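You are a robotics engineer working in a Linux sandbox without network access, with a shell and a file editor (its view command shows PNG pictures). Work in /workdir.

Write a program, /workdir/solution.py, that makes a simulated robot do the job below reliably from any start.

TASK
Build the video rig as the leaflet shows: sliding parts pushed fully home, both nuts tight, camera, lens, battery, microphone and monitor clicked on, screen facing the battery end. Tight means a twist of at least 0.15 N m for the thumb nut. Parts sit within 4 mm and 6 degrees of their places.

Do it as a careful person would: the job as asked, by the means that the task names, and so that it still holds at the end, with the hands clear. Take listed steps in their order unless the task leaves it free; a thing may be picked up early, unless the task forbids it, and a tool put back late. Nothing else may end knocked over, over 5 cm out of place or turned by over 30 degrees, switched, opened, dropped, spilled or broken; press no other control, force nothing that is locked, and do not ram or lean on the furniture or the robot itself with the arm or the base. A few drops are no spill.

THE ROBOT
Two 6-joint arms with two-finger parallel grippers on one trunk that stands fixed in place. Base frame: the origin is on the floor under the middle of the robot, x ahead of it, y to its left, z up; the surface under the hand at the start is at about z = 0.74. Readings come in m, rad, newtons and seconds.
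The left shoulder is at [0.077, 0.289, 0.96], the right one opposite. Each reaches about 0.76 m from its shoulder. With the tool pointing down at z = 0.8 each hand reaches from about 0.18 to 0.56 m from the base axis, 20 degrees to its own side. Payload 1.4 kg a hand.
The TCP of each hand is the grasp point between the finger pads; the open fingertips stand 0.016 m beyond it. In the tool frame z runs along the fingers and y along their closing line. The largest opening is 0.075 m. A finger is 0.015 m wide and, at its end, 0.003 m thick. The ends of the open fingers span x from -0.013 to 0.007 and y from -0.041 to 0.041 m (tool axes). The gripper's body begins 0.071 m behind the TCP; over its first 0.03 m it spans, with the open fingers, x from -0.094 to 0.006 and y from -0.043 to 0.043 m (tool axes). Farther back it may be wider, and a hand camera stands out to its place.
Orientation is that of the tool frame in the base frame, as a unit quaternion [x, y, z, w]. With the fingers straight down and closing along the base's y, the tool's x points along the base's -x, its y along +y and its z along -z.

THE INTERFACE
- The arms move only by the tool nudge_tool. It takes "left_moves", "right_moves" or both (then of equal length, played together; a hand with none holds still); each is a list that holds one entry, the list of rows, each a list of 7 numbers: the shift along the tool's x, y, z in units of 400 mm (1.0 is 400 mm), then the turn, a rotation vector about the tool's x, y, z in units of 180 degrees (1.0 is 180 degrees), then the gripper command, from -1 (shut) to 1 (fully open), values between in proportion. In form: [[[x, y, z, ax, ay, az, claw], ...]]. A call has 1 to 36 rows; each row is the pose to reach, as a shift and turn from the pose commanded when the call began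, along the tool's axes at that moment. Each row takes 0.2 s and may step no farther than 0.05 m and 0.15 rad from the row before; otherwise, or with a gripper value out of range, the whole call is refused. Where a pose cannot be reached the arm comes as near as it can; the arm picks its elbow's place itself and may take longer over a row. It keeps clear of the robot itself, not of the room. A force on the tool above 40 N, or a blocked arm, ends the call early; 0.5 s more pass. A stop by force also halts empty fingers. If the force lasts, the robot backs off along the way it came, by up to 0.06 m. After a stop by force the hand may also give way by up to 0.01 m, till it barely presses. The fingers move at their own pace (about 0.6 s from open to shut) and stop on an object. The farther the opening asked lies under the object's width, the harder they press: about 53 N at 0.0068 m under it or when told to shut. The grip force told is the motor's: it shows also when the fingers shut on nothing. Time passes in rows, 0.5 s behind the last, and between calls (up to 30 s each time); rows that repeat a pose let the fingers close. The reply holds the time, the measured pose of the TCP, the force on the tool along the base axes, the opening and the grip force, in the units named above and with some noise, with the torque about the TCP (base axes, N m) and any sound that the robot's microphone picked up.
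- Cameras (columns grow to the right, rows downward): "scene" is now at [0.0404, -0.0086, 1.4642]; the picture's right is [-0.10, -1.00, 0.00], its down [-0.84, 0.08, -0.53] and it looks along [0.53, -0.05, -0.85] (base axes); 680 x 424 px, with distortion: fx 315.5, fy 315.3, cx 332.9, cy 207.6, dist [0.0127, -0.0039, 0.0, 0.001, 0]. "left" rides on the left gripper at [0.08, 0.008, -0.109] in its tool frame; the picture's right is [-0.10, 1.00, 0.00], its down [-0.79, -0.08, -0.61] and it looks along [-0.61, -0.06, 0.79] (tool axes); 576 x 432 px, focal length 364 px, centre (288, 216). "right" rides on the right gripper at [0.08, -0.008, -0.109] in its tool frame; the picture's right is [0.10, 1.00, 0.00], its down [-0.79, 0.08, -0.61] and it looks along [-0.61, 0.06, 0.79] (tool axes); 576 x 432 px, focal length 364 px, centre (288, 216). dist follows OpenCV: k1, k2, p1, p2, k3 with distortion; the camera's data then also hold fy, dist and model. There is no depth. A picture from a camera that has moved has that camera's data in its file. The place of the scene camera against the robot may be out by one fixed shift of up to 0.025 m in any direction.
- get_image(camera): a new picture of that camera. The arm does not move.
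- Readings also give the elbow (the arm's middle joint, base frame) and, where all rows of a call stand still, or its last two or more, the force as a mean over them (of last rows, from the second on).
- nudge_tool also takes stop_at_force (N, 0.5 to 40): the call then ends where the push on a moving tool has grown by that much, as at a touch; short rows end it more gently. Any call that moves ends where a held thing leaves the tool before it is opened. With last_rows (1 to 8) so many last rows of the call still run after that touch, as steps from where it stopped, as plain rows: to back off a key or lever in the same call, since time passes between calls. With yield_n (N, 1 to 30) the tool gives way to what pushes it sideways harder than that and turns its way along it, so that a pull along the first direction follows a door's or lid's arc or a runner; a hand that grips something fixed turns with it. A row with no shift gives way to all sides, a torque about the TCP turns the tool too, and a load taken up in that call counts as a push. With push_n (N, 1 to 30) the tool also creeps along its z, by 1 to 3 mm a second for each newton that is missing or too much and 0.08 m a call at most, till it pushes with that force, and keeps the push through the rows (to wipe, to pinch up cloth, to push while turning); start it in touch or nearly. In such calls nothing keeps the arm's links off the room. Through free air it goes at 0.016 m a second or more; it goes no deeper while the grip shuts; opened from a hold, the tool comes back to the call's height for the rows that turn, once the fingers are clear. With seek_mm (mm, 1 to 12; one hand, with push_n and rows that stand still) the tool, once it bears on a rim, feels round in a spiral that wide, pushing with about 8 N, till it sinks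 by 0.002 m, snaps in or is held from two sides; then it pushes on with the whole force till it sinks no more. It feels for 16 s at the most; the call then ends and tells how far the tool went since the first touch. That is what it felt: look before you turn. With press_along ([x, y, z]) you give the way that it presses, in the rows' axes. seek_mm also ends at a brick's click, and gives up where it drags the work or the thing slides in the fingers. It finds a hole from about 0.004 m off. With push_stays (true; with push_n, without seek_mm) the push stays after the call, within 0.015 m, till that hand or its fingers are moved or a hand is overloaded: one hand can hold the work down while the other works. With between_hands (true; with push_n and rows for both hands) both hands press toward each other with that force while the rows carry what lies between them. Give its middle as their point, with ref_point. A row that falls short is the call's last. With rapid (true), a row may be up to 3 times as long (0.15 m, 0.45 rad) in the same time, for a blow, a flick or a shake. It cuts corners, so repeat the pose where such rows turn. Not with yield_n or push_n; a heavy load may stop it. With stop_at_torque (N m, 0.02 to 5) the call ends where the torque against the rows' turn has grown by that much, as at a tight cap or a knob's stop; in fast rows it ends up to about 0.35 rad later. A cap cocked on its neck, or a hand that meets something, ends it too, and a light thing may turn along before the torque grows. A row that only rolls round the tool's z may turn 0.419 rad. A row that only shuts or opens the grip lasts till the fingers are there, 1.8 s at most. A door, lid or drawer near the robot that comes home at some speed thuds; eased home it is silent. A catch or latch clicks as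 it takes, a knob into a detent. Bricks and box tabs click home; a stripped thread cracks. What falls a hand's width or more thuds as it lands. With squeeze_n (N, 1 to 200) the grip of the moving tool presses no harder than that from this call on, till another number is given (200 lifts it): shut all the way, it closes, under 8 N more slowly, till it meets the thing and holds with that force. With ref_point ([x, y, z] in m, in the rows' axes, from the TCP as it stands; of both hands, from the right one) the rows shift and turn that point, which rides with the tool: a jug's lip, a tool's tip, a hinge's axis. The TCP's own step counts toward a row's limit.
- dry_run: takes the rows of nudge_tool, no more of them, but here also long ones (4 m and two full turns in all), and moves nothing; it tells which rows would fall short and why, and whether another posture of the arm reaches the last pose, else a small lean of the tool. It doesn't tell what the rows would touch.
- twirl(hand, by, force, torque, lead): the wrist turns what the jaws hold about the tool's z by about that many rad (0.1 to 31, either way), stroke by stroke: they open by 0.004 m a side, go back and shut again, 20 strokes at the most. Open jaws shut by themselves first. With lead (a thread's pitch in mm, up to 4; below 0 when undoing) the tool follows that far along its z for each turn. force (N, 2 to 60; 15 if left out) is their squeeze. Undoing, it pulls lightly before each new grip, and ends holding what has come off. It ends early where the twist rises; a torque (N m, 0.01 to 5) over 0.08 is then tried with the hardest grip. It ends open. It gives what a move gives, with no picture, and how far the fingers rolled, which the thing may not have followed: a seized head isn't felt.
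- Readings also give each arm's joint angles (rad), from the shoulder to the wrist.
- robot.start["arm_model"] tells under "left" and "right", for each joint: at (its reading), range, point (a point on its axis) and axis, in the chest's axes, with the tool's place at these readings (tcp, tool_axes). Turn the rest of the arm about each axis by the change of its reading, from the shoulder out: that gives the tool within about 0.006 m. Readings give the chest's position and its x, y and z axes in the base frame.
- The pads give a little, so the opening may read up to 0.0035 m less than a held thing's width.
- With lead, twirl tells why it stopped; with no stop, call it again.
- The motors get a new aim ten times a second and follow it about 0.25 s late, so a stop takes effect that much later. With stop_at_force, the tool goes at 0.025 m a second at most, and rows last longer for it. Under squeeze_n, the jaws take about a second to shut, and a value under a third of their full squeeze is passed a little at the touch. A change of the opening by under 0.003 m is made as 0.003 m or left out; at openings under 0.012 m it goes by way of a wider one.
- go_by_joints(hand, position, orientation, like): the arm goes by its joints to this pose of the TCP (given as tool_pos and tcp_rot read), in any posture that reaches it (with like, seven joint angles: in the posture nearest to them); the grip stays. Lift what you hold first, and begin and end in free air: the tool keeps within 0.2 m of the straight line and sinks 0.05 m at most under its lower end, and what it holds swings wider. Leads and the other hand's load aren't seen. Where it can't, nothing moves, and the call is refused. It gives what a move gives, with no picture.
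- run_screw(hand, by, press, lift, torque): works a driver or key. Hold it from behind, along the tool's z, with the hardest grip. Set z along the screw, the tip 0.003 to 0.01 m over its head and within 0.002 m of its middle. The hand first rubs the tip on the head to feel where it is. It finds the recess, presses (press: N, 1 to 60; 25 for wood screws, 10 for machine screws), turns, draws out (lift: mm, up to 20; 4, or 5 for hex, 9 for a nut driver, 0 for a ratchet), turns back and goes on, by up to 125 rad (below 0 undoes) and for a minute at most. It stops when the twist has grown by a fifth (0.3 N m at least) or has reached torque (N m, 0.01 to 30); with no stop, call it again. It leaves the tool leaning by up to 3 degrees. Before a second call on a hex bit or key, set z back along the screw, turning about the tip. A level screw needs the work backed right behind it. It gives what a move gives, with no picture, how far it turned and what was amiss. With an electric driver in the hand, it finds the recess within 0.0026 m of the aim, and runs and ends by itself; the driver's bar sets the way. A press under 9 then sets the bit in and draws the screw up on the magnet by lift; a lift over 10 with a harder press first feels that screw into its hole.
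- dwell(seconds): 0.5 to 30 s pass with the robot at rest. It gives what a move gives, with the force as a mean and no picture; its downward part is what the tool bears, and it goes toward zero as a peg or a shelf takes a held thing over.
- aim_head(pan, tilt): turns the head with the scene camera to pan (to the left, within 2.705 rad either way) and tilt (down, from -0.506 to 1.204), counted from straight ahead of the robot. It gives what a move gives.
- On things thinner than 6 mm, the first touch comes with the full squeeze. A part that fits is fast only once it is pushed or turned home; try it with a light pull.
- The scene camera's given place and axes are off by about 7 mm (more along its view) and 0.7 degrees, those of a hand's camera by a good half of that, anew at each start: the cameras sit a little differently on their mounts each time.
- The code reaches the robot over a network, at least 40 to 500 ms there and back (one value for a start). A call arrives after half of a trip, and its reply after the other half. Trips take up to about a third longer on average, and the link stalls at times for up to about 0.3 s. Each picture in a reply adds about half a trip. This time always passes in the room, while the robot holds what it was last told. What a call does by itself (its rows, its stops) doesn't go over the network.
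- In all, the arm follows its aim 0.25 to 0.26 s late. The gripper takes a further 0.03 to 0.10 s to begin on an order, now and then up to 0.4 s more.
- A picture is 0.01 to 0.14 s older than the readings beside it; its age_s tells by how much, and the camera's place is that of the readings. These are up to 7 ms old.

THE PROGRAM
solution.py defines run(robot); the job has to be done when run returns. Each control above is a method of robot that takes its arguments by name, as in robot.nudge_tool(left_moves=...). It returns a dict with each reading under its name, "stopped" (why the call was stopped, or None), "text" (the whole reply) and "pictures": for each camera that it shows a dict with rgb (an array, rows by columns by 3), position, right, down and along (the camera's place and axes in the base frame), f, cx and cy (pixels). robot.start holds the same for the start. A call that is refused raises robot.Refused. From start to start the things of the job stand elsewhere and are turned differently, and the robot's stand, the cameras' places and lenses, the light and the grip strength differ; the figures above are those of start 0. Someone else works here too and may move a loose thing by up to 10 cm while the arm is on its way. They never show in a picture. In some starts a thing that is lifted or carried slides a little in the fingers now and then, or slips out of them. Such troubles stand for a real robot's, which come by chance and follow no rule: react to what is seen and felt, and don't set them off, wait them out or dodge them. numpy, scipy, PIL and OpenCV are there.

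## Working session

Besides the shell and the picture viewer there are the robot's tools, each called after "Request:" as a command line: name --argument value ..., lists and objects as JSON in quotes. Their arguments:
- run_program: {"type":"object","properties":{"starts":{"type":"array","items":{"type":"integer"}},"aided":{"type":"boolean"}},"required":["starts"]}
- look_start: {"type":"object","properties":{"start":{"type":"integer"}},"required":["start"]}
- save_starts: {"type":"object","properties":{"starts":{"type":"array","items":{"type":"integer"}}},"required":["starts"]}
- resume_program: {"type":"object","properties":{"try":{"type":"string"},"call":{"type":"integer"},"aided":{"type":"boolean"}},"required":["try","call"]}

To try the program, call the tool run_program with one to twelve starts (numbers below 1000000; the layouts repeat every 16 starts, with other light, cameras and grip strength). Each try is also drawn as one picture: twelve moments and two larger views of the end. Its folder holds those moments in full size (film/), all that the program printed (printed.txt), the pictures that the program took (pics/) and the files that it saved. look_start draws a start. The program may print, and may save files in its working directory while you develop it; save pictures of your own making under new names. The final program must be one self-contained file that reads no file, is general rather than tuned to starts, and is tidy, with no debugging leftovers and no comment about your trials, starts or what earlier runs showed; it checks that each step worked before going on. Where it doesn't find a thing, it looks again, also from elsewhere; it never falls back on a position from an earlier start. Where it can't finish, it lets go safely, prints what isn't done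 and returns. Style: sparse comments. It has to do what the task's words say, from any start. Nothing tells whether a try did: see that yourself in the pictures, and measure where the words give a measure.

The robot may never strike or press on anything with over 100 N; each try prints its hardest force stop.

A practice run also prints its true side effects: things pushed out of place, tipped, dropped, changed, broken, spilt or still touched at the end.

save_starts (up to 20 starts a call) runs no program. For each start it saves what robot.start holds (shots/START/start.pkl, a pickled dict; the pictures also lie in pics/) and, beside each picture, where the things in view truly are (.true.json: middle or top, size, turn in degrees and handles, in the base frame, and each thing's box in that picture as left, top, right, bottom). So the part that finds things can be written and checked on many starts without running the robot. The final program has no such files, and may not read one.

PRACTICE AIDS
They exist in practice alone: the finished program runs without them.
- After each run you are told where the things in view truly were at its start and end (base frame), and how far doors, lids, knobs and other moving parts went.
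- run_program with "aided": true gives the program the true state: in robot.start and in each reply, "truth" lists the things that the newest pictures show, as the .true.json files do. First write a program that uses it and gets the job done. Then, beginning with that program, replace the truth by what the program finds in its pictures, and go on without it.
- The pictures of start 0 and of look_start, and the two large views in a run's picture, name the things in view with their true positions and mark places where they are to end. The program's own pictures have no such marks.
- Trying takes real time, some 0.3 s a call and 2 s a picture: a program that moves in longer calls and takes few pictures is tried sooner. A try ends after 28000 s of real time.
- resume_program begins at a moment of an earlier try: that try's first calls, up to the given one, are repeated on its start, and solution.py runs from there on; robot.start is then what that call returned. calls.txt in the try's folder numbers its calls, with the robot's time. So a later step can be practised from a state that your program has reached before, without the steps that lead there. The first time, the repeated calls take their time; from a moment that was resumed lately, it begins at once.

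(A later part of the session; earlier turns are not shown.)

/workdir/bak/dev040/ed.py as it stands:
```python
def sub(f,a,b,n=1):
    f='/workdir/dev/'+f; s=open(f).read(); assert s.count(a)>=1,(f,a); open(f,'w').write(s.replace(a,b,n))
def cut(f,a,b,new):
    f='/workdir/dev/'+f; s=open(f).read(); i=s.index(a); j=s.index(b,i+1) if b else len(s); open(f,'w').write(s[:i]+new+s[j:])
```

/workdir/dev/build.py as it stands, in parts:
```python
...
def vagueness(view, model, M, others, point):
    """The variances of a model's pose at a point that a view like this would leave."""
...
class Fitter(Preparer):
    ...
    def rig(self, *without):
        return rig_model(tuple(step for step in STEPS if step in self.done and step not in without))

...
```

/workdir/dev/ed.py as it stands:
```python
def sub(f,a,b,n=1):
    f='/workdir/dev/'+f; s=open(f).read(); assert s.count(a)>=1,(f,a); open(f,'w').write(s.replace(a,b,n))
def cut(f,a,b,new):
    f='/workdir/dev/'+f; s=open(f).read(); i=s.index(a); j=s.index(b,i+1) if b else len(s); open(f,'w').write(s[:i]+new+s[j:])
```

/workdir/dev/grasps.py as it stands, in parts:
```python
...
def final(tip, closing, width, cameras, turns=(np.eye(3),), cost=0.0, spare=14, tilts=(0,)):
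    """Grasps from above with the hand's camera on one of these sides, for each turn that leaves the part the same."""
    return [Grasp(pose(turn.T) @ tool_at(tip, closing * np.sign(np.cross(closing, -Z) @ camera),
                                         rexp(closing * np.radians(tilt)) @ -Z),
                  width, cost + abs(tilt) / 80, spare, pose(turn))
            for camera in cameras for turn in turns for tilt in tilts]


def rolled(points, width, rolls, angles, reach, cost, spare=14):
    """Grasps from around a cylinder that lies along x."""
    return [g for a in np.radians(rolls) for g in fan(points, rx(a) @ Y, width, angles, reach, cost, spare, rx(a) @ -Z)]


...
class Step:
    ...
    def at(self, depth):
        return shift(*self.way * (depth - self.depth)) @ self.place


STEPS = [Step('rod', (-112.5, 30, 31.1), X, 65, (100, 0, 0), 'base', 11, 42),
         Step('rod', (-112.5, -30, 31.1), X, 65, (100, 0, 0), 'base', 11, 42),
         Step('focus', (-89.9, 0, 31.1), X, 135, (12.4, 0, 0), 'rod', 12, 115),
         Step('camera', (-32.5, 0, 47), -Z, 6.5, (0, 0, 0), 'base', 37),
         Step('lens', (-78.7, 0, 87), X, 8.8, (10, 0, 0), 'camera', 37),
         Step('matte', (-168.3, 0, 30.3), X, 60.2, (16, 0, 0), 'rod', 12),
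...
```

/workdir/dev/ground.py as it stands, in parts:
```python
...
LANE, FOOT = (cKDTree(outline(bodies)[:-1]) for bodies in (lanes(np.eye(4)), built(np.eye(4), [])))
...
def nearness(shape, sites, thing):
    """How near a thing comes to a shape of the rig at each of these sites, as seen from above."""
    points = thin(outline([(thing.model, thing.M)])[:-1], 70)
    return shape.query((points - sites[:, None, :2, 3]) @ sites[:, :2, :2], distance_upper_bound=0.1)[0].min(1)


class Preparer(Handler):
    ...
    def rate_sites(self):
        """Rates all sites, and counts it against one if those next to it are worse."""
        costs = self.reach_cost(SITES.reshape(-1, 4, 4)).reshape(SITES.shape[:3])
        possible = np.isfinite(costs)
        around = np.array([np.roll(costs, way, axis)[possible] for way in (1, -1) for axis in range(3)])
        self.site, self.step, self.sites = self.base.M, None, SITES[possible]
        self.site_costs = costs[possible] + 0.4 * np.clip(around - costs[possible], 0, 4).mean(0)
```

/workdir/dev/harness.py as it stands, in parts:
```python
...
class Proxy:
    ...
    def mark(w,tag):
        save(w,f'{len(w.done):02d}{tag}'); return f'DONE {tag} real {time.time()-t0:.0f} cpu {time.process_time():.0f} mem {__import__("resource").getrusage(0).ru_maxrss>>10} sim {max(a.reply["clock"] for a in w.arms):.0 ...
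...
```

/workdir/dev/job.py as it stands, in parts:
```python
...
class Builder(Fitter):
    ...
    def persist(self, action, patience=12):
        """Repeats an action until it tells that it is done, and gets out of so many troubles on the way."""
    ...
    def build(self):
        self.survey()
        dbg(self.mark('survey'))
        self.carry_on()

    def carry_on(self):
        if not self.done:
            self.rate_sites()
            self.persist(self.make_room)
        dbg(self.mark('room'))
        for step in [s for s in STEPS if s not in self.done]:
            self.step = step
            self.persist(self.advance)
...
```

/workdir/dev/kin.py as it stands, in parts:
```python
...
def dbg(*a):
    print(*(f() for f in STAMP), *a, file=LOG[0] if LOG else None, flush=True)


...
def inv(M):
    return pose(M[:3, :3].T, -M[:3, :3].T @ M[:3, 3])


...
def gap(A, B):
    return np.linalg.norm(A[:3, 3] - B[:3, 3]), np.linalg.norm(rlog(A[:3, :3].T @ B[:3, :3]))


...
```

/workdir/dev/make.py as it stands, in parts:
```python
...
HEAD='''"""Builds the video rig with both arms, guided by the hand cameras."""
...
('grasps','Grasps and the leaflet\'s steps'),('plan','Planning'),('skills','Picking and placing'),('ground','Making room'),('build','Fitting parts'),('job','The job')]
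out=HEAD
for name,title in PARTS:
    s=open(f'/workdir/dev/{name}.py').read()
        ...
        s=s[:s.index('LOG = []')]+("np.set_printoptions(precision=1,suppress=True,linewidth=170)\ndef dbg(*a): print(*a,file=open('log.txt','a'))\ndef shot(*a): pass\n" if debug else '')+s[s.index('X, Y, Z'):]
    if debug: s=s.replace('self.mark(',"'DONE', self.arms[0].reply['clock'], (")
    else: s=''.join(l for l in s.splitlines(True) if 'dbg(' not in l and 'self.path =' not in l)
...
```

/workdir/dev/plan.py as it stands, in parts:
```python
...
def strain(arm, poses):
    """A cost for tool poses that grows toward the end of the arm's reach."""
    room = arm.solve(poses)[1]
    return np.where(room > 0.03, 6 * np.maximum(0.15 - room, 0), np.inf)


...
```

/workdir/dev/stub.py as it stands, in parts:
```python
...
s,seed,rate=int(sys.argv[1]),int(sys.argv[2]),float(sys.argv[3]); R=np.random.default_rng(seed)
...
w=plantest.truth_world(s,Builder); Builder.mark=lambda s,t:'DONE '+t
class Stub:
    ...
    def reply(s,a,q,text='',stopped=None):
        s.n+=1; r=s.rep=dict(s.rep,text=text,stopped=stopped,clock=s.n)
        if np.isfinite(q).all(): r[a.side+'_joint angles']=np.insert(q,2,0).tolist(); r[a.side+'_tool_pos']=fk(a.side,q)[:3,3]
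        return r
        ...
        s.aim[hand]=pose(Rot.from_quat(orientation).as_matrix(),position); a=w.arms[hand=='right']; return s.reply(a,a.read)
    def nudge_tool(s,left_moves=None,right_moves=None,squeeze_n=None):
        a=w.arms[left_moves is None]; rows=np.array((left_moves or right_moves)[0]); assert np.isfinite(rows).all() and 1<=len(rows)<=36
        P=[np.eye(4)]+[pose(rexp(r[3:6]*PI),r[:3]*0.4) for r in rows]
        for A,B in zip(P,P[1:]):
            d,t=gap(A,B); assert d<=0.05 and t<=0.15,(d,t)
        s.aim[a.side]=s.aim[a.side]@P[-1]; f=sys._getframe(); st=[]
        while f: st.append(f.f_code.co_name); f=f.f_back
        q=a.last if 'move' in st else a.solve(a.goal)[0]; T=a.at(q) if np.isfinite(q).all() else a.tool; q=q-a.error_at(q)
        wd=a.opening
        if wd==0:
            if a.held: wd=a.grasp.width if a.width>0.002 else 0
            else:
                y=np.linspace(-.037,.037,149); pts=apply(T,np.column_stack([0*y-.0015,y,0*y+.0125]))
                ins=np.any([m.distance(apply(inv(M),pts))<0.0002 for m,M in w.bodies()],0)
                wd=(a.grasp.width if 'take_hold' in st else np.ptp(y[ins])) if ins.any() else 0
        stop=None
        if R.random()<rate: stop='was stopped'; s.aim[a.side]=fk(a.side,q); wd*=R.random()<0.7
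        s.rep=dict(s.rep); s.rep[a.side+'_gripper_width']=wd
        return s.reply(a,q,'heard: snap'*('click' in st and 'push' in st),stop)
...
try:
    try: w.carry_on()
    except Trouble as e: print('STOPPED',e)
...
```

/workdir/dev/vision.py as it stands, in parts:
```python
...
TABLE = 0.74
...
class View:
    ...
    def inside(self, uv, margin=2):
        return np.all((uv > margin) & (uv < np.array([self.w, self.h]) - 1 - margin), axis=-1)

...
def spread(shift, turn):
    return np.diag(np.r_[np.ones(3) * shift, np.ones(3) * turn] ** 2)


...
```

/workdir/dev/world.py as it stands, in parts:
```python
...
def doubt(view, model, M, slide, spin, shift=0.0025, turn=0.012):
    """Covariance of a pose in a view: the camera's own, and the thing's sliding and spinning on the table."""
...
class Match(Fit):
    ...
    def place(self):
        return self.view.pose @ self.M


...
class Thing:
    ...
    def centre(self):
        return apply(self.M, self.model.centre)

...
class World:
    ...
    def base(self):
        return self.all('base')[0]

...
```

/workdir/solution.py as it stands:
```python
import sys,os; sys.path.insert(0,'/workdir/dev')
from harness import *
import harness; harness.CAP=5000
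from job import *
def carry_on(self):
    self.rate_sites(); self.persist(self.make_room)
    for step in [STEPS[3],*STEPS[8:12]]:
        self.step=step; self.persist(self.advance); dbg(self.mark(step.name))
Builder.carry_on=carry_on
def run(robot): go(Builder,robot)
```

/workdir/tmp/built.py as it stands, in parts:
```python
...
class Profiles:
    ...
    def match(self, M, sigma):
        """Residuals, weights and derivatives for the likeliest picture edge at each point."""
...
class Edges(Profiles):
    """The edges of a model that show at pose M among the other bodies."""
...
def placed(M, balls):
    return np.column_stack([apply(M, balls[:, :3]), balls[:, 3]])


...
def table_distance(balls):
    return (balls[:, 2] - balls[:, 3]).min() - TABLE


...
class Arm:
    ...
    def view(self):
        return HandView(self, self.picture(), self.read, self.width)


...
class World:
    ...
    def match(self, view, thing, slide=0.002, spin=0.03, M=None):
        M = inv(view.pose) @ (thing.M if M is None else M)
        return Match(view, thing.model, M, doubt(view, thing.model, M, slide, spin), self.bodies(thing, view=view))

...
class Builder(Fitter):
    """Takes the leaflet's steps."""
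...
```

```bash
cd /workdir/dev && sed -n 1,25p kin.py; grep -n "def draw" -A22 data.py; grep -n "shot(" *.py | cut -c1-200; awk 'length>120 && !/dbg\(/{print FILENAME":"FNR": "$0}' kin.py shapes.py models.py vision.py hand.py space.py arm.py detect.py world.py motion.py grasps.py plan.py skills.py ground.py build.py job.py
```

```text
import numpy as np
from scipy.spatial.transform import Rotation as Rot

PI = np.pi
LOG = []
STAMP = []


def dbg(*a):
    print(*(f() for f in STAMP), *a, file=LOG[0] if LOG else None, flush=True)


SHOTS = []


def shot(view, bodies):
    if SHOTS: SHOTS[0](view, bodies)


X, Y, Z = np.eye(3)


def rx(a):
    c, s = np.cos(a), np.sin(a)
    return np.array([[1, 0, 0], [0, c, -s], [0, s, c]])
25:def draw(view,bodies,sc=2,crop=None,gamma=0.55,others=True):
26-    im=cv2.resize((255*(view.rgb[...,::-1]/255)**gamma).astype(np.uint8),None,fx=sc,fy=sc,interpolation=cv2.INTER_CUBIC)
27-    pts=[]
28-    for k,(m,M) in enumerate(bodies):
29-        e=Edges(view,m,M,[b for j,b in enumerate(bodies) if j!=k] if others else [],5)
30-        if e.n<8: continue
31-        w=e.match(M,0.8)[3]
32-        for uv,ww in zip(e.uv,w):
33-            x,y=np.rint((uv+0.5)*sc-0.5).astype(int); im[y:y+2,x:x+2]=(0,255,0) if ww>0.4 else (255,0,255)
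34-        if crop==k: pts=e.uv
35-    if crop is not None and len(pts):
36-        lo,hi=pts.min(0),pts.max(0); c=(lo+hi)/2*sc; h=(hi-lo).max()*sc*0.55+8
37-        im=cv2.getRectSubPix(im,(int(2*h),int(2*h)),tuple(map(float,c)))
38-    return im[::-1,::-1].copy()
39-def sheet(ims,out,cols=4,size=400):
40-    ims=[cv2.resize(i,(size,int(size*ims[0].shape[0]/ims[0].shape[1])),interpolation=cv2.INTER_AREA) for i in ims]
41-    while len(ims)%cols: ims.append(ims[0]*0)
42-    cv2.imwrite(out,np.vstack([np.hstack(ims[i:i+cols]) for i in range(0,len(ims),cols)]))
43-def views(name,starts=(1,12)):
44-    for s in starts:
45-        log=pickle.load(open(f'/workdir/runs/006_start{s}/log.pkl','rb'))
46-        th=[true_pose(t) for t in truths(s) if t['name'] in NAMES]
47-        for i,l in enumerate(log):
build.py:79:        dbg('  rig', f'{match.score:.2f} {match.colours:.2f}', match.n, twist_between(M, match.M) * 1000, len(matches)); parts or shot(view, [(model, match.M)] + others)
build.py:96:        dbg('  host', f'{fit.score:.2f}', fit.n, twist_between(M @ shift(*step.mouth), fit.M @ shift(*step.mouth)) * 1000); shot(view, [(host, fit.M)] + others)
build.py:109:        dbg('  fitted', step.name, f'{part.score:.2f} {part.colours:.2f} {part.shown:.2f} depth {depth * 1000:.1f} of {step.depth * 1000}', twist * 1000); shot(view, [(model, M), (thing.m
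kin.py:16:def shot(view, bodies):
make.py:24:        s=s[:s.index('LOG = []')]+("np.set_printoptions(precision=1,suppress=True,linewidth=170)\ndef dbg(*a): print(*a,file=open('log.txt','a'))\ndef shot(*a): pass\n" if debug else '')+s[
skills.py:36:        dbg('  see', thing.name, f'{match.quality:.2f} {match.shown:.2f}', twist_between(thing.M, match.place) * 1000, [round(float(preference(match.view, thing.model, match.M, turned(thi
skills.py:59:        dbg('  hold', thing.name, *(f'{m.score:.2f}/{m.colours:.2f}' for m in (tight, *loose)), tight.n, twist_between(inv(arm.seat), inv(arm.mount @ tight.M)) * 1000); tight.score < 0.5 
skills.py:63:                dbg('  SLIP', twist_between(inv(arm.seat), inv(arm.mount @ best.M)) * 1000); shot(view, [(thing.model, best.M)])
vision.py:269:         return (self.worth[:, None] * np.exp(-0.5 * (grid[None, :, None] - self.place[:, None]) ** 2 / sigma ** 2)).max(2)
world.py:265:             score = cv2.filter2D(light - green, -1, inside / inside.sum()) + cv2.filter2D(green, -1, around / around.sum())
grasps.py:56:     + rolled([(11, 0, 0)], 21.5, STEEP[::2], (0,), 9, 3) + rolled([(11, 0, 0)], 21.5, (-57, -51, 51, 57), (0,), 6, 3.5, 12),
grasps.py:107: ONWARD = {'rod': final((-5, 0, -5.5), Y, 15, [-X, X], spare=12) + final((-50, 0, -5.5), Y, 15, [-X, X], cost=0.3, spare=12)
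plan.py:127:             balls, pressing = (other.balls(joints + other.yield_to(joints, -force * Z, 0.016 * Z), 0.001) for force in (0, 25))
skills.py:181:             costs = strain(arm, T) + [cost + 300 * max(-table_distance(placed(P, hand)), 0) for P, (_, cost) in zip(T, places)]
ground.py:30:                 handover = 0 if not above or np.isfinite(strain(arm, above)).any() else 8 if step.name in ('rod', 'filter') else 1.5
ground.py:55:             room = nearness(LANE, sites, thing) - spare - 0.045 * (thing.centre[2] > TABLE + 0.04 and not thing.portable)
ground.py:71:                 best = cost, sites[k], way[:len(way) * bool(k)], [t for t in things if t.portable and (blocks[t][k] or t in met)]
build.py:45:                 variances = vagueness(arm.glance, self.rig(), inv(arm.at(q) @ arm.mount) @ self.base.M, held, step.mouth)
build.py:60:                     variances = vagueness(arm.bare, *rig, [part], point) + vagueness(arm.bare, *part, [rig], thing.model.centre)
build.py:105:         cov = A @ (rig.cov if rig else doubt(view, model, M, 0.003, 0.02)) @ A.T + spread(0.0007, 0.008) + np.outer(way, way)
job.py:120:             G, cost = g.turn @ g.G, g.cost + sum(1 + (g is h) for a, h in thing.failed if a is arm and gap(g.G, h.G)[1] < 0.8)
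```

```bash
cd /workdir/dev && sed -n 266,270p vision.py; echo; sed -n 260,267p world.py; echo; sed -n 53,57p grasps.py; echo; sed -n 106,109p grasps.py; echo; sed -n 124,129p plan.py; echo; sed -n 178,183p skills.py; echo; sed -n 28,32p ground.py; echo; sed -n 54,56p ground.py; echo; sed -n 69,72p ground.py; echo; sed -n 43,47p build.py; echo; sed -n 57,62p build.py; echo; sed -n 103,107p build.py; grep -n "def call\|self.robot\.\|arm.robot\." *.py | grep -v Refused | cut -c1-160
```

```text
    def table(self, sigma):
        grid = np.arange(-self.reach, self.reach + 0.01, 0.5)
        return (self.worth[:, None] * np.exp(-0.5 * (grid[None, :, None] - self.place[:, None]) ** 2 / sigma ** 2)).max(2)


        most = 0.8
        for yaw in np.radians(np.arange(-20, 21, 2)):
            behind, aside = u * np.cos(yaw) + v * np.sin(yaw), np.abs(v * np.cos(yaw) - u * np.sin(yaw))
            inside = (behind > 0) & (behind < 8) & (aside < 22)
            around = (np.abs(behind) < 4) & (aside < 26) & ~inside
            score = cv2.filter2D(light - green, -1, inside / inside.sum()) + cv2.filter2D(green, -1, around / around.sum())
            if score.max() > most:
                most, self.leaflet = score.max(), on_table(x.flat[score.argmax()], y.flat[score.argmax()], yaw)

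    'lens': final((-46, 0, -11), Y, 48.4, [-X]) + final((-32, 0, -11), Y, 48.4, [X], cost=0.2)
    + final((-46, 0, -6), Y, 48.4, [-X], [rx(a) for a in (-0.45, -0.25, 0.25, 0.45)], 0.6)
    + fan([(-35, 0, 0)], Y, 48.4, ROUND, 11) + rolled([(-35, 0, 0)], 48.4, (-21, -14, 14, 21), (0,), 6, 0.6, 11)
    + rolled([(11, 0, 0)], 21.5, STEEP[::2], (0,), 9, 3) + rolled([(11, 0, 0)], 21.5, (-57, -51, 51, 57), (0,), 6, 3.5, 12),
    'focus': final((0, 0, -8), X, 24.8, [Y, -Y], tilts=TILTS[:3])

# Grasps with which a part that is on the rig is brought the rest of its way, where not those that put it on.
ONWARD = {'rod': final((-5, 0, -5.5), Y, 15, [-X, X], spare=12) + final((-50, 0, -5.5), Y, 15, [-X, X], cost=0.3, spare=12)
          + prods('rod', (-100, 0, -7), (0, 0.12, 0.25, 0.4, 0.55), (-0.5, -0.25, 0, 0.25, 0.5), 0.5),
          'focus': prods('focus', (-12.4, 0, 2), (0, 0.17, 0.3), (-0.2, 0, 0.2))

            if costs[k] >= least:
                break
            joints = other.solve(shift(z=0.005) @ poses[k])[0]
            balls, pressing = (other.balls(joints + other.yield_to(joints, -force * Z, 0.016 * Z), 0.001) for force in (0, 25))
            room = min(min(arm_distance(b, pushing), stand_distance(b) + 0.01) for b in (balls, pressing))
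            free = min(body_distance(balls, rig + [(t.model, t.M) for t in self.things if t.loose and arm.held]),

            places = [(arm.origin, 0)] * (arm.origin is not None) + self.placements(thing, outline(lanes(self.site)))
            T = np.array([M for M, _ in places]) @ inv(thing.offset)
            hand = hand_shape(arm.side, round(1000 * arm.grasp.opening))
            costs = strain(arm, T) + [cost + 300 * max(-table_distance(placed(P, hand)), 0) for P, (_, cost) in zip(T, places)]
            for k in np.argsort(costs + 0.3 * RNG.random(len(costs)))[:np.isfinite(costs).sum()]:
                if self.in_the_way(arm, thing, T[k], arm.grasp) == []:

            for arm in self.arms:
                above = [pose(R @ DOWN, t.centre + 0.02 * Z) for R in TWELVE for t in self.all(step.name)]
                handover = 0 if not above or np.isfinite(strain(arm, above)).any() else 8 if step.name in ('rod', 'filter') else 1.5
                cost = handover + (fitting_cost(arm, sites[i], step, grasps) + [g.cost for g in grasps]).min(1)
                if step.name == 'lens':

        for thing in things:
            room = nearness(LANE, sites, thing) - spare - 0.045 * (thing.centre[2] > TABLE + 0.04 and not thing.portable)
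            blocks[thing] = (room < 0.02) & thing.portable

            cost = costs[k] + sum(1.2 if t.portable else 20 for t in met if not blocks[t][k])
            if cost < best[0]:
                best = cost, sites[k], way[:len(way) * bool(k)], [t for t in things if t.portable and (blocks[t][k] or t in met)]
        if best[1] is None:

            q, room = arm.solve(shift(*move) @ T)
            if room > 0.02 and self.clearance(arm, q, self.bodies(thing), load=load) > 0.012:
                variances = vagueness(arm.glance, self.rig(), inv(arm.at(q) @ arm.mount) @ self.base.M, held, step.mouth)
                found.append((variances @ [1, 1, 1, 0.01, 0.01, 0.01] + 5e-5 * np.dot(move, move), move))
        return shift(*min(found, default=(0, 0.01 * Z))[1]) @ T

                if self.clearance(arm, q, self.bodies(), FULL) > 0.022:
                    M = inv(arm.at(q) @ arm.mount) @ B
                    rig, part = (self.rig(step), M), (thing.model, M @ thing.offset)
                    variances = vagueness(arm.bare, *rig, [part], point) + vagueness(arm.bare, *part, [rig], thing.model.centre)
                    found.append((variances[:3] @ np.abs(step.way) * (1 + 0.5 * arm.parked), arm, q))
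        if not found:

        M = rig.M if rig else inv(view.pose) @ self.base.M
        A, way = adjoint(inv(thing.offset)), np.r_[step.way, 0, 0, 0] * (0.01 if step.depth > 0.03 else 0.005)
        cov = A @ (rig.cov if rig else doubt(view, model, M, 0.003, 0.02)) @ A.T + spread(0.0007, 0.008) + np.outer(way, way)
        part = Match(view, thing.model, M @ thing.offset, cov, [(model, M)] + self.beside_rig(view))
        twist = twist_between(M @ thing.offset, part.M)
arm.py:115:        self.note(self.robot.nudge_tool(**{self.side + '_moves': [rows]}, **options))
arm.py:148:                self.note(self.robot.go_by_joints(hand=self.side, position=aim[:3, 3].tolist(),
arm.py:222:        return self.robot.get_image(camera=self.side)['pictures'][self.side]
motion.py:154:            first = [(self.robot.start['pictures'][arm.side], None, self.robot.start[arm.side + '_gripper_width'])]
```

```bash
cd /workdir/dev && export OMP_NUM_THREADS=1 OPENBLAS_NUM_THREADS=1 && cp -r /workdir/dev /workdir/bak/dev042 && cat > /workdir/tmp/e1.py <<'EOF'
import sys; sys.path.insert(0,'/workdir/dev')
from ed import *
sub('vision.py',"""        return (self.worth[:, None] * np.exp(-0.5 * (grid[None, :, None] - self.place[:, None]) ** 2 / sigma ** 2)).max(2)
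""","""        off = grid[None, :, None] - self.place[:, None]
        return (self.worth[:, None] * np.exp(-0.5 * off ** 2 / sigma ** 2)).max(2)
""")
sub('world.py',"""            score = cv2.filter2D(light - green, -1, inside / inside.sum()) + cv2.filter2D(green, -1, around / around.sum())
""","""            score = (cv2.filter2D(light - green, -1, inside / inside.sum())
                     + cv2.filter2D(green, -1, around / around.sum()))
""")
sub('grasps.py',"""(0,), 9, 3) + rolled([(11, 0, 0)], 21.5, (-57""","""(0,), 9, 3)
    + rolled([(11, 0, 0)], 21.5, (-57""")
sub('grasps.py',"""[-X, X], spare=12) + final((-50""","""[-X, X], spare=12)
          + final((-50""")
sub('plan.py',"""0.016 * Z), 0.001) for force in (0, 25))""","""0.016 * Z), 0.001)
                               for force in (0, 25))""")
sub('skills.py',"""            costs = strain(arm, T) + [cost + 300 * max(-table_distance(placed(P, hand)), 0) for P, (_, cost) in zip(T, places)]
""","""            costs = strain(arm, T) + [cost + 300 * max(-table_distance(placed(P, hand)), 0)
                                      for P, (_, cost) in zip(T, places)]
""")
sub('ground.py',"""                handover = 0 if not above or np.isfinite(strain(arm, above)).any() else 8 if step.name in ('rod', 'filter') else 1.5
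""","""                reached = not above or np.isfinite(strain(arm, above)).any()
                handover = 0 if reached else 8 if step.name in ('rod', 'filter') else 1.5
""")
sub('ground.py',"""            room = nearness(LANE, sites, thing) - spare - 0.045 * (thing.centre[2] > TABLE + 0.04 and not thing.portable)
""","""            towers = thing.centre[2] > TABLE + 0.04 and not thing.portable
            room = nearness(LANE, sites, thing) - spare - 0.045 * towers
""")
sub('ground.py',"""                best = cost, sites[k], way[:len(way) * bool(k)], [t for t in things if t.portable and (blocks[t][k] or t in met)]
""","""                hindering = [t for t in things if t.portable and (blocks[t][k] or t in met)]
                best = cost, sites[k], way[:len(way) * bool(k)], hindering
""")
sub('build.py',"""                variances = vagueness(arm.glance, self.rig(), inv(arm.at(q) @ arm.mount) @ self.base.M, held, step.mouth)
""","""                M = inv(arm.at(q) @ arm.mount) @ self.base.M
                variances = vagueness(arm.glance, self.rig(), M, held, step.mouth)
""")
sub('build.py',"""                    variances = vagueness(arm.bare, *rig, [part], point) + vagueness(arm.bare, *part, [rig], thing.model.centre)
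""","""                    variances = (vagueness(arm.bare, *rig, [part], point)
                                 + vagueness(arm.bare, *part, [rig], thing.model.centre))
""")
sub('build.py',"""        cov = A @ (rig.cov if rig else doubt(view, model, M, 0.003, 0.02)) @ A.T + spread(0.0007, 0.008) + np.outer(way, way)
""","""        cov = rig.cov if rig else doubt(view, model, M, 0.003, 0.02)
        cov = A @ cov @ A.T + spread(0.0007, 0.008) + np.outer(way, way)
""")
sub('job.py',"""            G, cost = g.turn @ g.G, g.cost + sum(1 + (g is h) for a, h in thing.failed if a is arm and gap(g.G, h.G)[1] < 0.8)
""","""            G = g.turn @ g.G
            cost = g.cost + sum(1 + (g is h) for a, h in thing.failed if a is arm and gap(g.G, h.G)[1] < 0.8)
""")
sub('job.py',"""        dbg(self.mark('survey'))
        self.carry_on()

    def carry_on(self):
        if not self.done:
            self.rate_sites()
            self.persist(self.make_room)
        dbg(self.mark('room'))
        for step in [s for s in STEPS if s not in self.done]:
""","""        dbg(self.mark('survey'))
        self.rate_sites()
        self.persist(self.make_room)
        dbg(self.mark('room'))
        for step in STEPS:
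""")
sub('stub.py',"squeeze_n=None):","squeeze_n=None,stop_at_torque=None):")
sub('stub.py',"    try: w.carry_on()","    w.survey=lambda: None\n    try: w.build()")
EOF
python /workdir/tmp/e1.py; sed -n 36,50p build.py; grep -n "0.048\|lead" skills.py world.py detect.py vision.py| cut -c1-220
```

```text
        return thing.known

    def vantage(self, arm, step, T):
        """A tool pose near T from which the rig shows well past the hand and its load."""
        thing = arm.held
        held, load, found = [(thing.model, inv(arm.mount) @ thing.offset)], skin_balls(thing.model, thing.offset), []
        for move in itertools.product((-0.12, -0.06, 0, 0.06, 0.12), (-0.1, -0.05, 0, 0.05, 0.1), (0.01, 0.05)):
            q, room = arm.solve(shift(*move) @ T)
            if room > 0.02 and self.clearance(arm, q, self.bodies(thing), load=load) > 0.012:
                M = inv(arm.at(q) @ arm.mount) @ self.base.M
                variances = vagueness(arm.glance, self.rig(), M, held, step.mouth)
                found.append((variances @ [1, 1, 1, 0.01, 0.01, 0.01] + 5e-5 * np.dot(move, move), move))
        return shift(*min(found, default=(0, 0.01 * Z))[1]) @ T

    def overlook(self, thing, step):
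skills.py:39:        R = self.best_twin(thing, [match], 0.048 if thing.name == 'battery' else 0.02)
world.py:180:    def best_twin(self, thing, matches, lead=0.0):
world.py:193:        return R if most > lead else None
```

```bash
cd /workdir/dev && sed -n 20,48p skills.py | cut -c1-200; sed -n 178,195p world.py; grep -h "see camera" ../runs/04[02]*/log.txt | awk '{print $NF}' | tr -d '[]' | sort -n | awk '{printf "%s ",$1}' | fold -w 200 | head -8
```

```text
            M = arm.eased(M) if load is None else M
            q, room = arm.solve(M)
            if room < 0:
                break
            free = min(self.clearance(arm, q, bodies, opening, load) for opening in (None, 0.004))
            if free > 0.011:
                return M
            if free + 0.03 * distance > most:
                best, most = M, free + 0.03 * distance
        return best

    def inspect(self, arm, thing):
        """Where a lying thing is as this hand sees it."""
        match = self.match(arm.view(), thing, 0.005, 0.08)
        if match.quality < 0.45:
            match = max(match, self.match(match.view, thing, 0.012, 0.2), key=lambda m: m.quality)
        dbg('  see', thing.name, f'{match.quality:.2f} {match.shown:.2f}', twist_between(thing.M, match.place) * 1000, [round(float(preference(match.view, thing.model, match.M, turned(thing.model, mat
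        if match.score * match.colours < 0.32 or match.quality < 0.24 or match.shown < 0.2:
            raise Missing(thing)
        R = self.best_twin(thing, [match], 0.048 if thing.name == 'battery' else 0.02)
        if R is not None:
            self.lay(thing, turned(thing.model, match.place, R))
            raise Trouble(f'the {thing.name} lies the other way round')
        if gap(match.place, thing.M)[0] > 0.008:
            self.lay(thing, match.place)
        thing.carrier.add(match)
        adjust(self.arms, self.spots)
        for other in self.things:
            if other.loose and other is not thing and not other.trusted and self.gone(other, [match.view]):
        return all(m.quality < 0.22 and m.shown > 0.4 for m in matches)

    def best_twin(self, thing, matches, lead=0.0):
        """The turn of a thing that its looks speak for, if not the one assumed."""
        def vote(m, R):
            edges = colours = 0
            if thing.name in ('matte', 'battery'):
                edges = self.match(m.view, thing, 0.005, 0.08, turned(thing.model, m.place, R)).quality - m.quality
            if thing.name != 'matte':
                others = self.bodies(thing, view=m.view)
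                colours = preference(m.view, thing.model, m.M, turned(thing.model, m.M, R), others)
            return edges / 5 + colours

        votes = [(sum(vote(m, R) for m in matches), R) for R in TWINS.get(thing.name, [])]
        most, R = max(votes, key=lambda v: v[0], default=(0, None))
        return R if most > lead else None

    def slots(self, thing):
-0.242 -0.183 -0.179 -0.175 -0.174 -0.173 -0.173 -0.166 -0.166 -0.163 -0.162 -0.158 -0.155 -0.155 -0.148 -0.146 -0.145 -0.145 -0.145 -0.143 -0.141 -0.141 -0.139 -0.137 -0.135 -0.134 -0.133 -0.125 -0.1
2 -0.119 -0.117 -0.117 -0.11 -0.091 -0.089 -0.08 -0.075 -0.071 -0.069 -0.06 -0.056 -0.056 -0.056 -0.053 -0.052 -0.048 -0.042 -0.037 -0.036 -0.035 -0.034 -0.034 -0.033 -0.033 -0.032 -0.032 -0.031 -0.03
 -0.03 -0.03 -0.03 -0.029 -0.029 -0.028 -0.028 -0.028 -0.027 -0.027 -0.027 -0.027 -0.026 -0.025 -0.025 -0.025 -0.025 -0.025 -0.025 -0.024 -0.023 -0.023 -0.023 -0.022 -0.021 -0.021 -0.02 -0.02 -0.019 -
0.019 -0.018 -0.018 -0.015 -0.012 -0.011 -0.001 -0.001 -0.0 -0.0 -0.0 -0.0 -0.0 -0.0 0.0 0.0 0.0 0.0 0.0 0.0 0.0 0.0 0.0 0.0 0.0 0.0 0.0 0.0 0.0 0.0 0.0 0.0 0.0 0.0 0.0 0.0 0.0 0.0 0.0 0.0 0.0 0.0 0.0
 0.0 0.0 0.0 0.0 0.0 0.0 0.0 0.0 0.0 0.0 0.0 0.001 0.001 0.033 0.046 0.054 0.174 
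```

```bash
cd /workdir/dev && export OMP_NUM_THREADS=1 OPENBLAS_NUM_THREADS=1 && cat > /workdir/tmp/e2.py <<'EOF'
import sys; sys.path.insert(0,'/workdir/dev')
from ed import *
sub('make.py','''("np.set_printoptions(precision=1,suppress=True,linewidth=170)\\ndef dbg(*a): print(*a,file=open('log.txt','a'))\\ndef shot(*a): pass\\n" if debug else '')''',"DEBUG*debug")
sub('make.py','out=HEAD\n','''DEBUG="""np.set_printoptions(precision=1,suppress=True,linewidth=170)
CALLS=[0,0]
def dbg(*a):
    with open('log.txt','a') as f: print(CALLS[0],*a,file=f)
def shot(view,bodies):
    bodies=[b for b in bodies if np.linalg.norm(b[1][:3,3])<0.4]
    im=cv2.resize((255*(view.rgb[...,::-1]/255)**0.55).astype(np.uint8),None,fx=2,fy=2,interpolation=cv2.INTER_CUBIC)
    for k,(m,M) in enumerate(bodies):
        e=Edges(view,m,M,[b for j,b in enumerate(bodies) if j!=k],5)
        if e.n<8: continue
        for uv,ww in zip(e.uv,e.match(M,0.8)[3]):
            x,y=np.rint((uv+0.5)*2-0.5).astype(int); im[y:y+2,x:x+2]=(0,255,0) if ww>0.4 else (255,0,255)
    cv2.imwrite(f'ov{CALLS[1]:03d}.jpg',im); dbg(f'    [ov{CALLS[1]}]'); CALLS[1]+=1
class Counted:
    def __init__(s,robot): s.r,s.start,s.Refused=robot,robot.start,robot.Refused
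    def __getattr__(s,k):
        def g(**kw):
            r=getattr(s.r,k)(**kw); CALLS[0]+=1; return r
        return g
"""
out=HEAD
''')
sub('make.py','''self.arms[0].reply['clock'], (")''','''max(a.reply['clock'] for a in self.arms), (").replace('Builder(robot)','Builder(Counted(robot))').replace("        print(f'Stopped","        dbg(__import__('traceback').format_exc())\\n        print(f'Stopped")''')
EOF
python /workdir/tmp/e2.py; python make.py; python make.py debug; grep -n "setNumThreads" /workdir/tmp/built.py; (timeout 550 python stub.py 3 1 0.0 > /workdir/tmp/s3.out 2>&1 &) ; timeout 550 python stub.py 6 2 0.005; sleep 5; cat /workdir/tmp/s3.out
```

```text
unused ['_', 'run']
twice {'AGREES'}
undefined set()
2825 lines; over 120: 0
unused ['__getattr__', 'run']
twice {'AGREES'}
undefined set()
2873 lines; over 120: 14
STOPPED the filter is nowhere to be seen
6 calls 753 done 7 unsure [] 141
STOPPED the nut is not fast
3 calls 3217 done 9 unsure [] 62
```

```bash
cd /workdir/dev && export OMP_NUM_THREADS=1 OPENBLAS_NUM_THREADS=1 && grep -n "TROUBLE" /workdir/tmp/stub6.txt | tail -12 | cut -c1-150; python make.py debug && cp /workdir/tmp/built.py /workdir/solution.py && cd /workdir/tmp && python -c "import built; print('ok')"
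```

```text
76:154 TROUBLE the left arm was stopped
348:580 TROUBLE the left arm was stopped
354:666 TROUBLE there is no way to take the filter
359:751 TROUBLE the filter is nowhere to be seen
unused ['__getattr__', 'run']
twice {'AGREES'}
undefined set()
2873 lines; over 120: 14
ok
```

```bash
cd /workdir/dev && sed -n 335,362p /workdir/tmp/stub6.txt | cut -c1-190
```

```text
560 filter left 0.2 False 12
564   see filter 0.58 1.00 [-0.2 -0.5  1.9  4.  -0.7  1.1] []
567   grip filter 7.2 7.2 [-0.  0. -0.]
568   weight 0.7
569   hold filter 0.65/0.83 0.65/0.83 0.65/0.87 167 [-0.1 -0.2  0.3  0.7  2.1  0.2]
571   hold filter 0.68/0.89 0.67/0.89 0.68/0.89 165 [-0.2 -0.3  1.  -0.1  5.2 -1. ]
571   rig 0.62 0.96 636 [ 0.2 -0.5  0.8 -0.9 -1.7 -1.7] 1
571   host 0.60 700 [-0.   0.3 -0.6  1.4  5.5  4.1]
574   hold filter 0.67/0.88 0.67/0.90 0.67/0.90 167 [-0.1 -0.3  0.8 -2.1  6.7 -4.1]
574   host 0.80 164 [-0.5 -0.1  0.2 -0.2 -0.4 -3.1]
576   push 5.0 3 [-7.  0. -5.] [ 0.1 -0.   0. ] [-0.6  0.4 -0. ]
577   push -5.0 0 [-7.  0.  5.] [ 0.1 -0.   0. ] [-0.6  0.4 -0. ]
580   push -12.0 -2 [ 0.  0. 12.] [ 0.1 -0.   0. ] [-0.6  0.4 -0. ]
580 TROUBLE the left arm was stopped
581   LOST filter [372.5 170.5 928.6] 0
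589   not found filter [372.5 170.5 794.9] was [372.5 170.5 794.9] [0. 0. 1.]
622   not found filter [372.5 170.5 794.9] was [372.5 170.5 794.9] [0. 0. 1.]
629   not found filter [372.5 170.5 794.9] was [372.5 170.5 794.9] [0. 0. 1.]
666   not found filter [372.5 170.5 794.9] was [372.5 170.5 794.9] [0. 0. 1.]
666 TROUBLE there is no way to take the filter
674   not found filter [372.5 170.5 794.9] was [372.5 170.5 794.9] [0. 0. 1.]
709   not found filter [372.5 170.5 794.9] was [372.5 170.5 794.9] [0. 0. 1.]
716   not found filter [372.5 170.5 794.9] was [372.5 170.5 794.9] [0. 0. 1.]
751   not found filter [372.5 170.5 794.9] was [372.5 170.5 794.9] [0. 0. 1.]
751 TROUBLE the filter is nowhere to be seen
```

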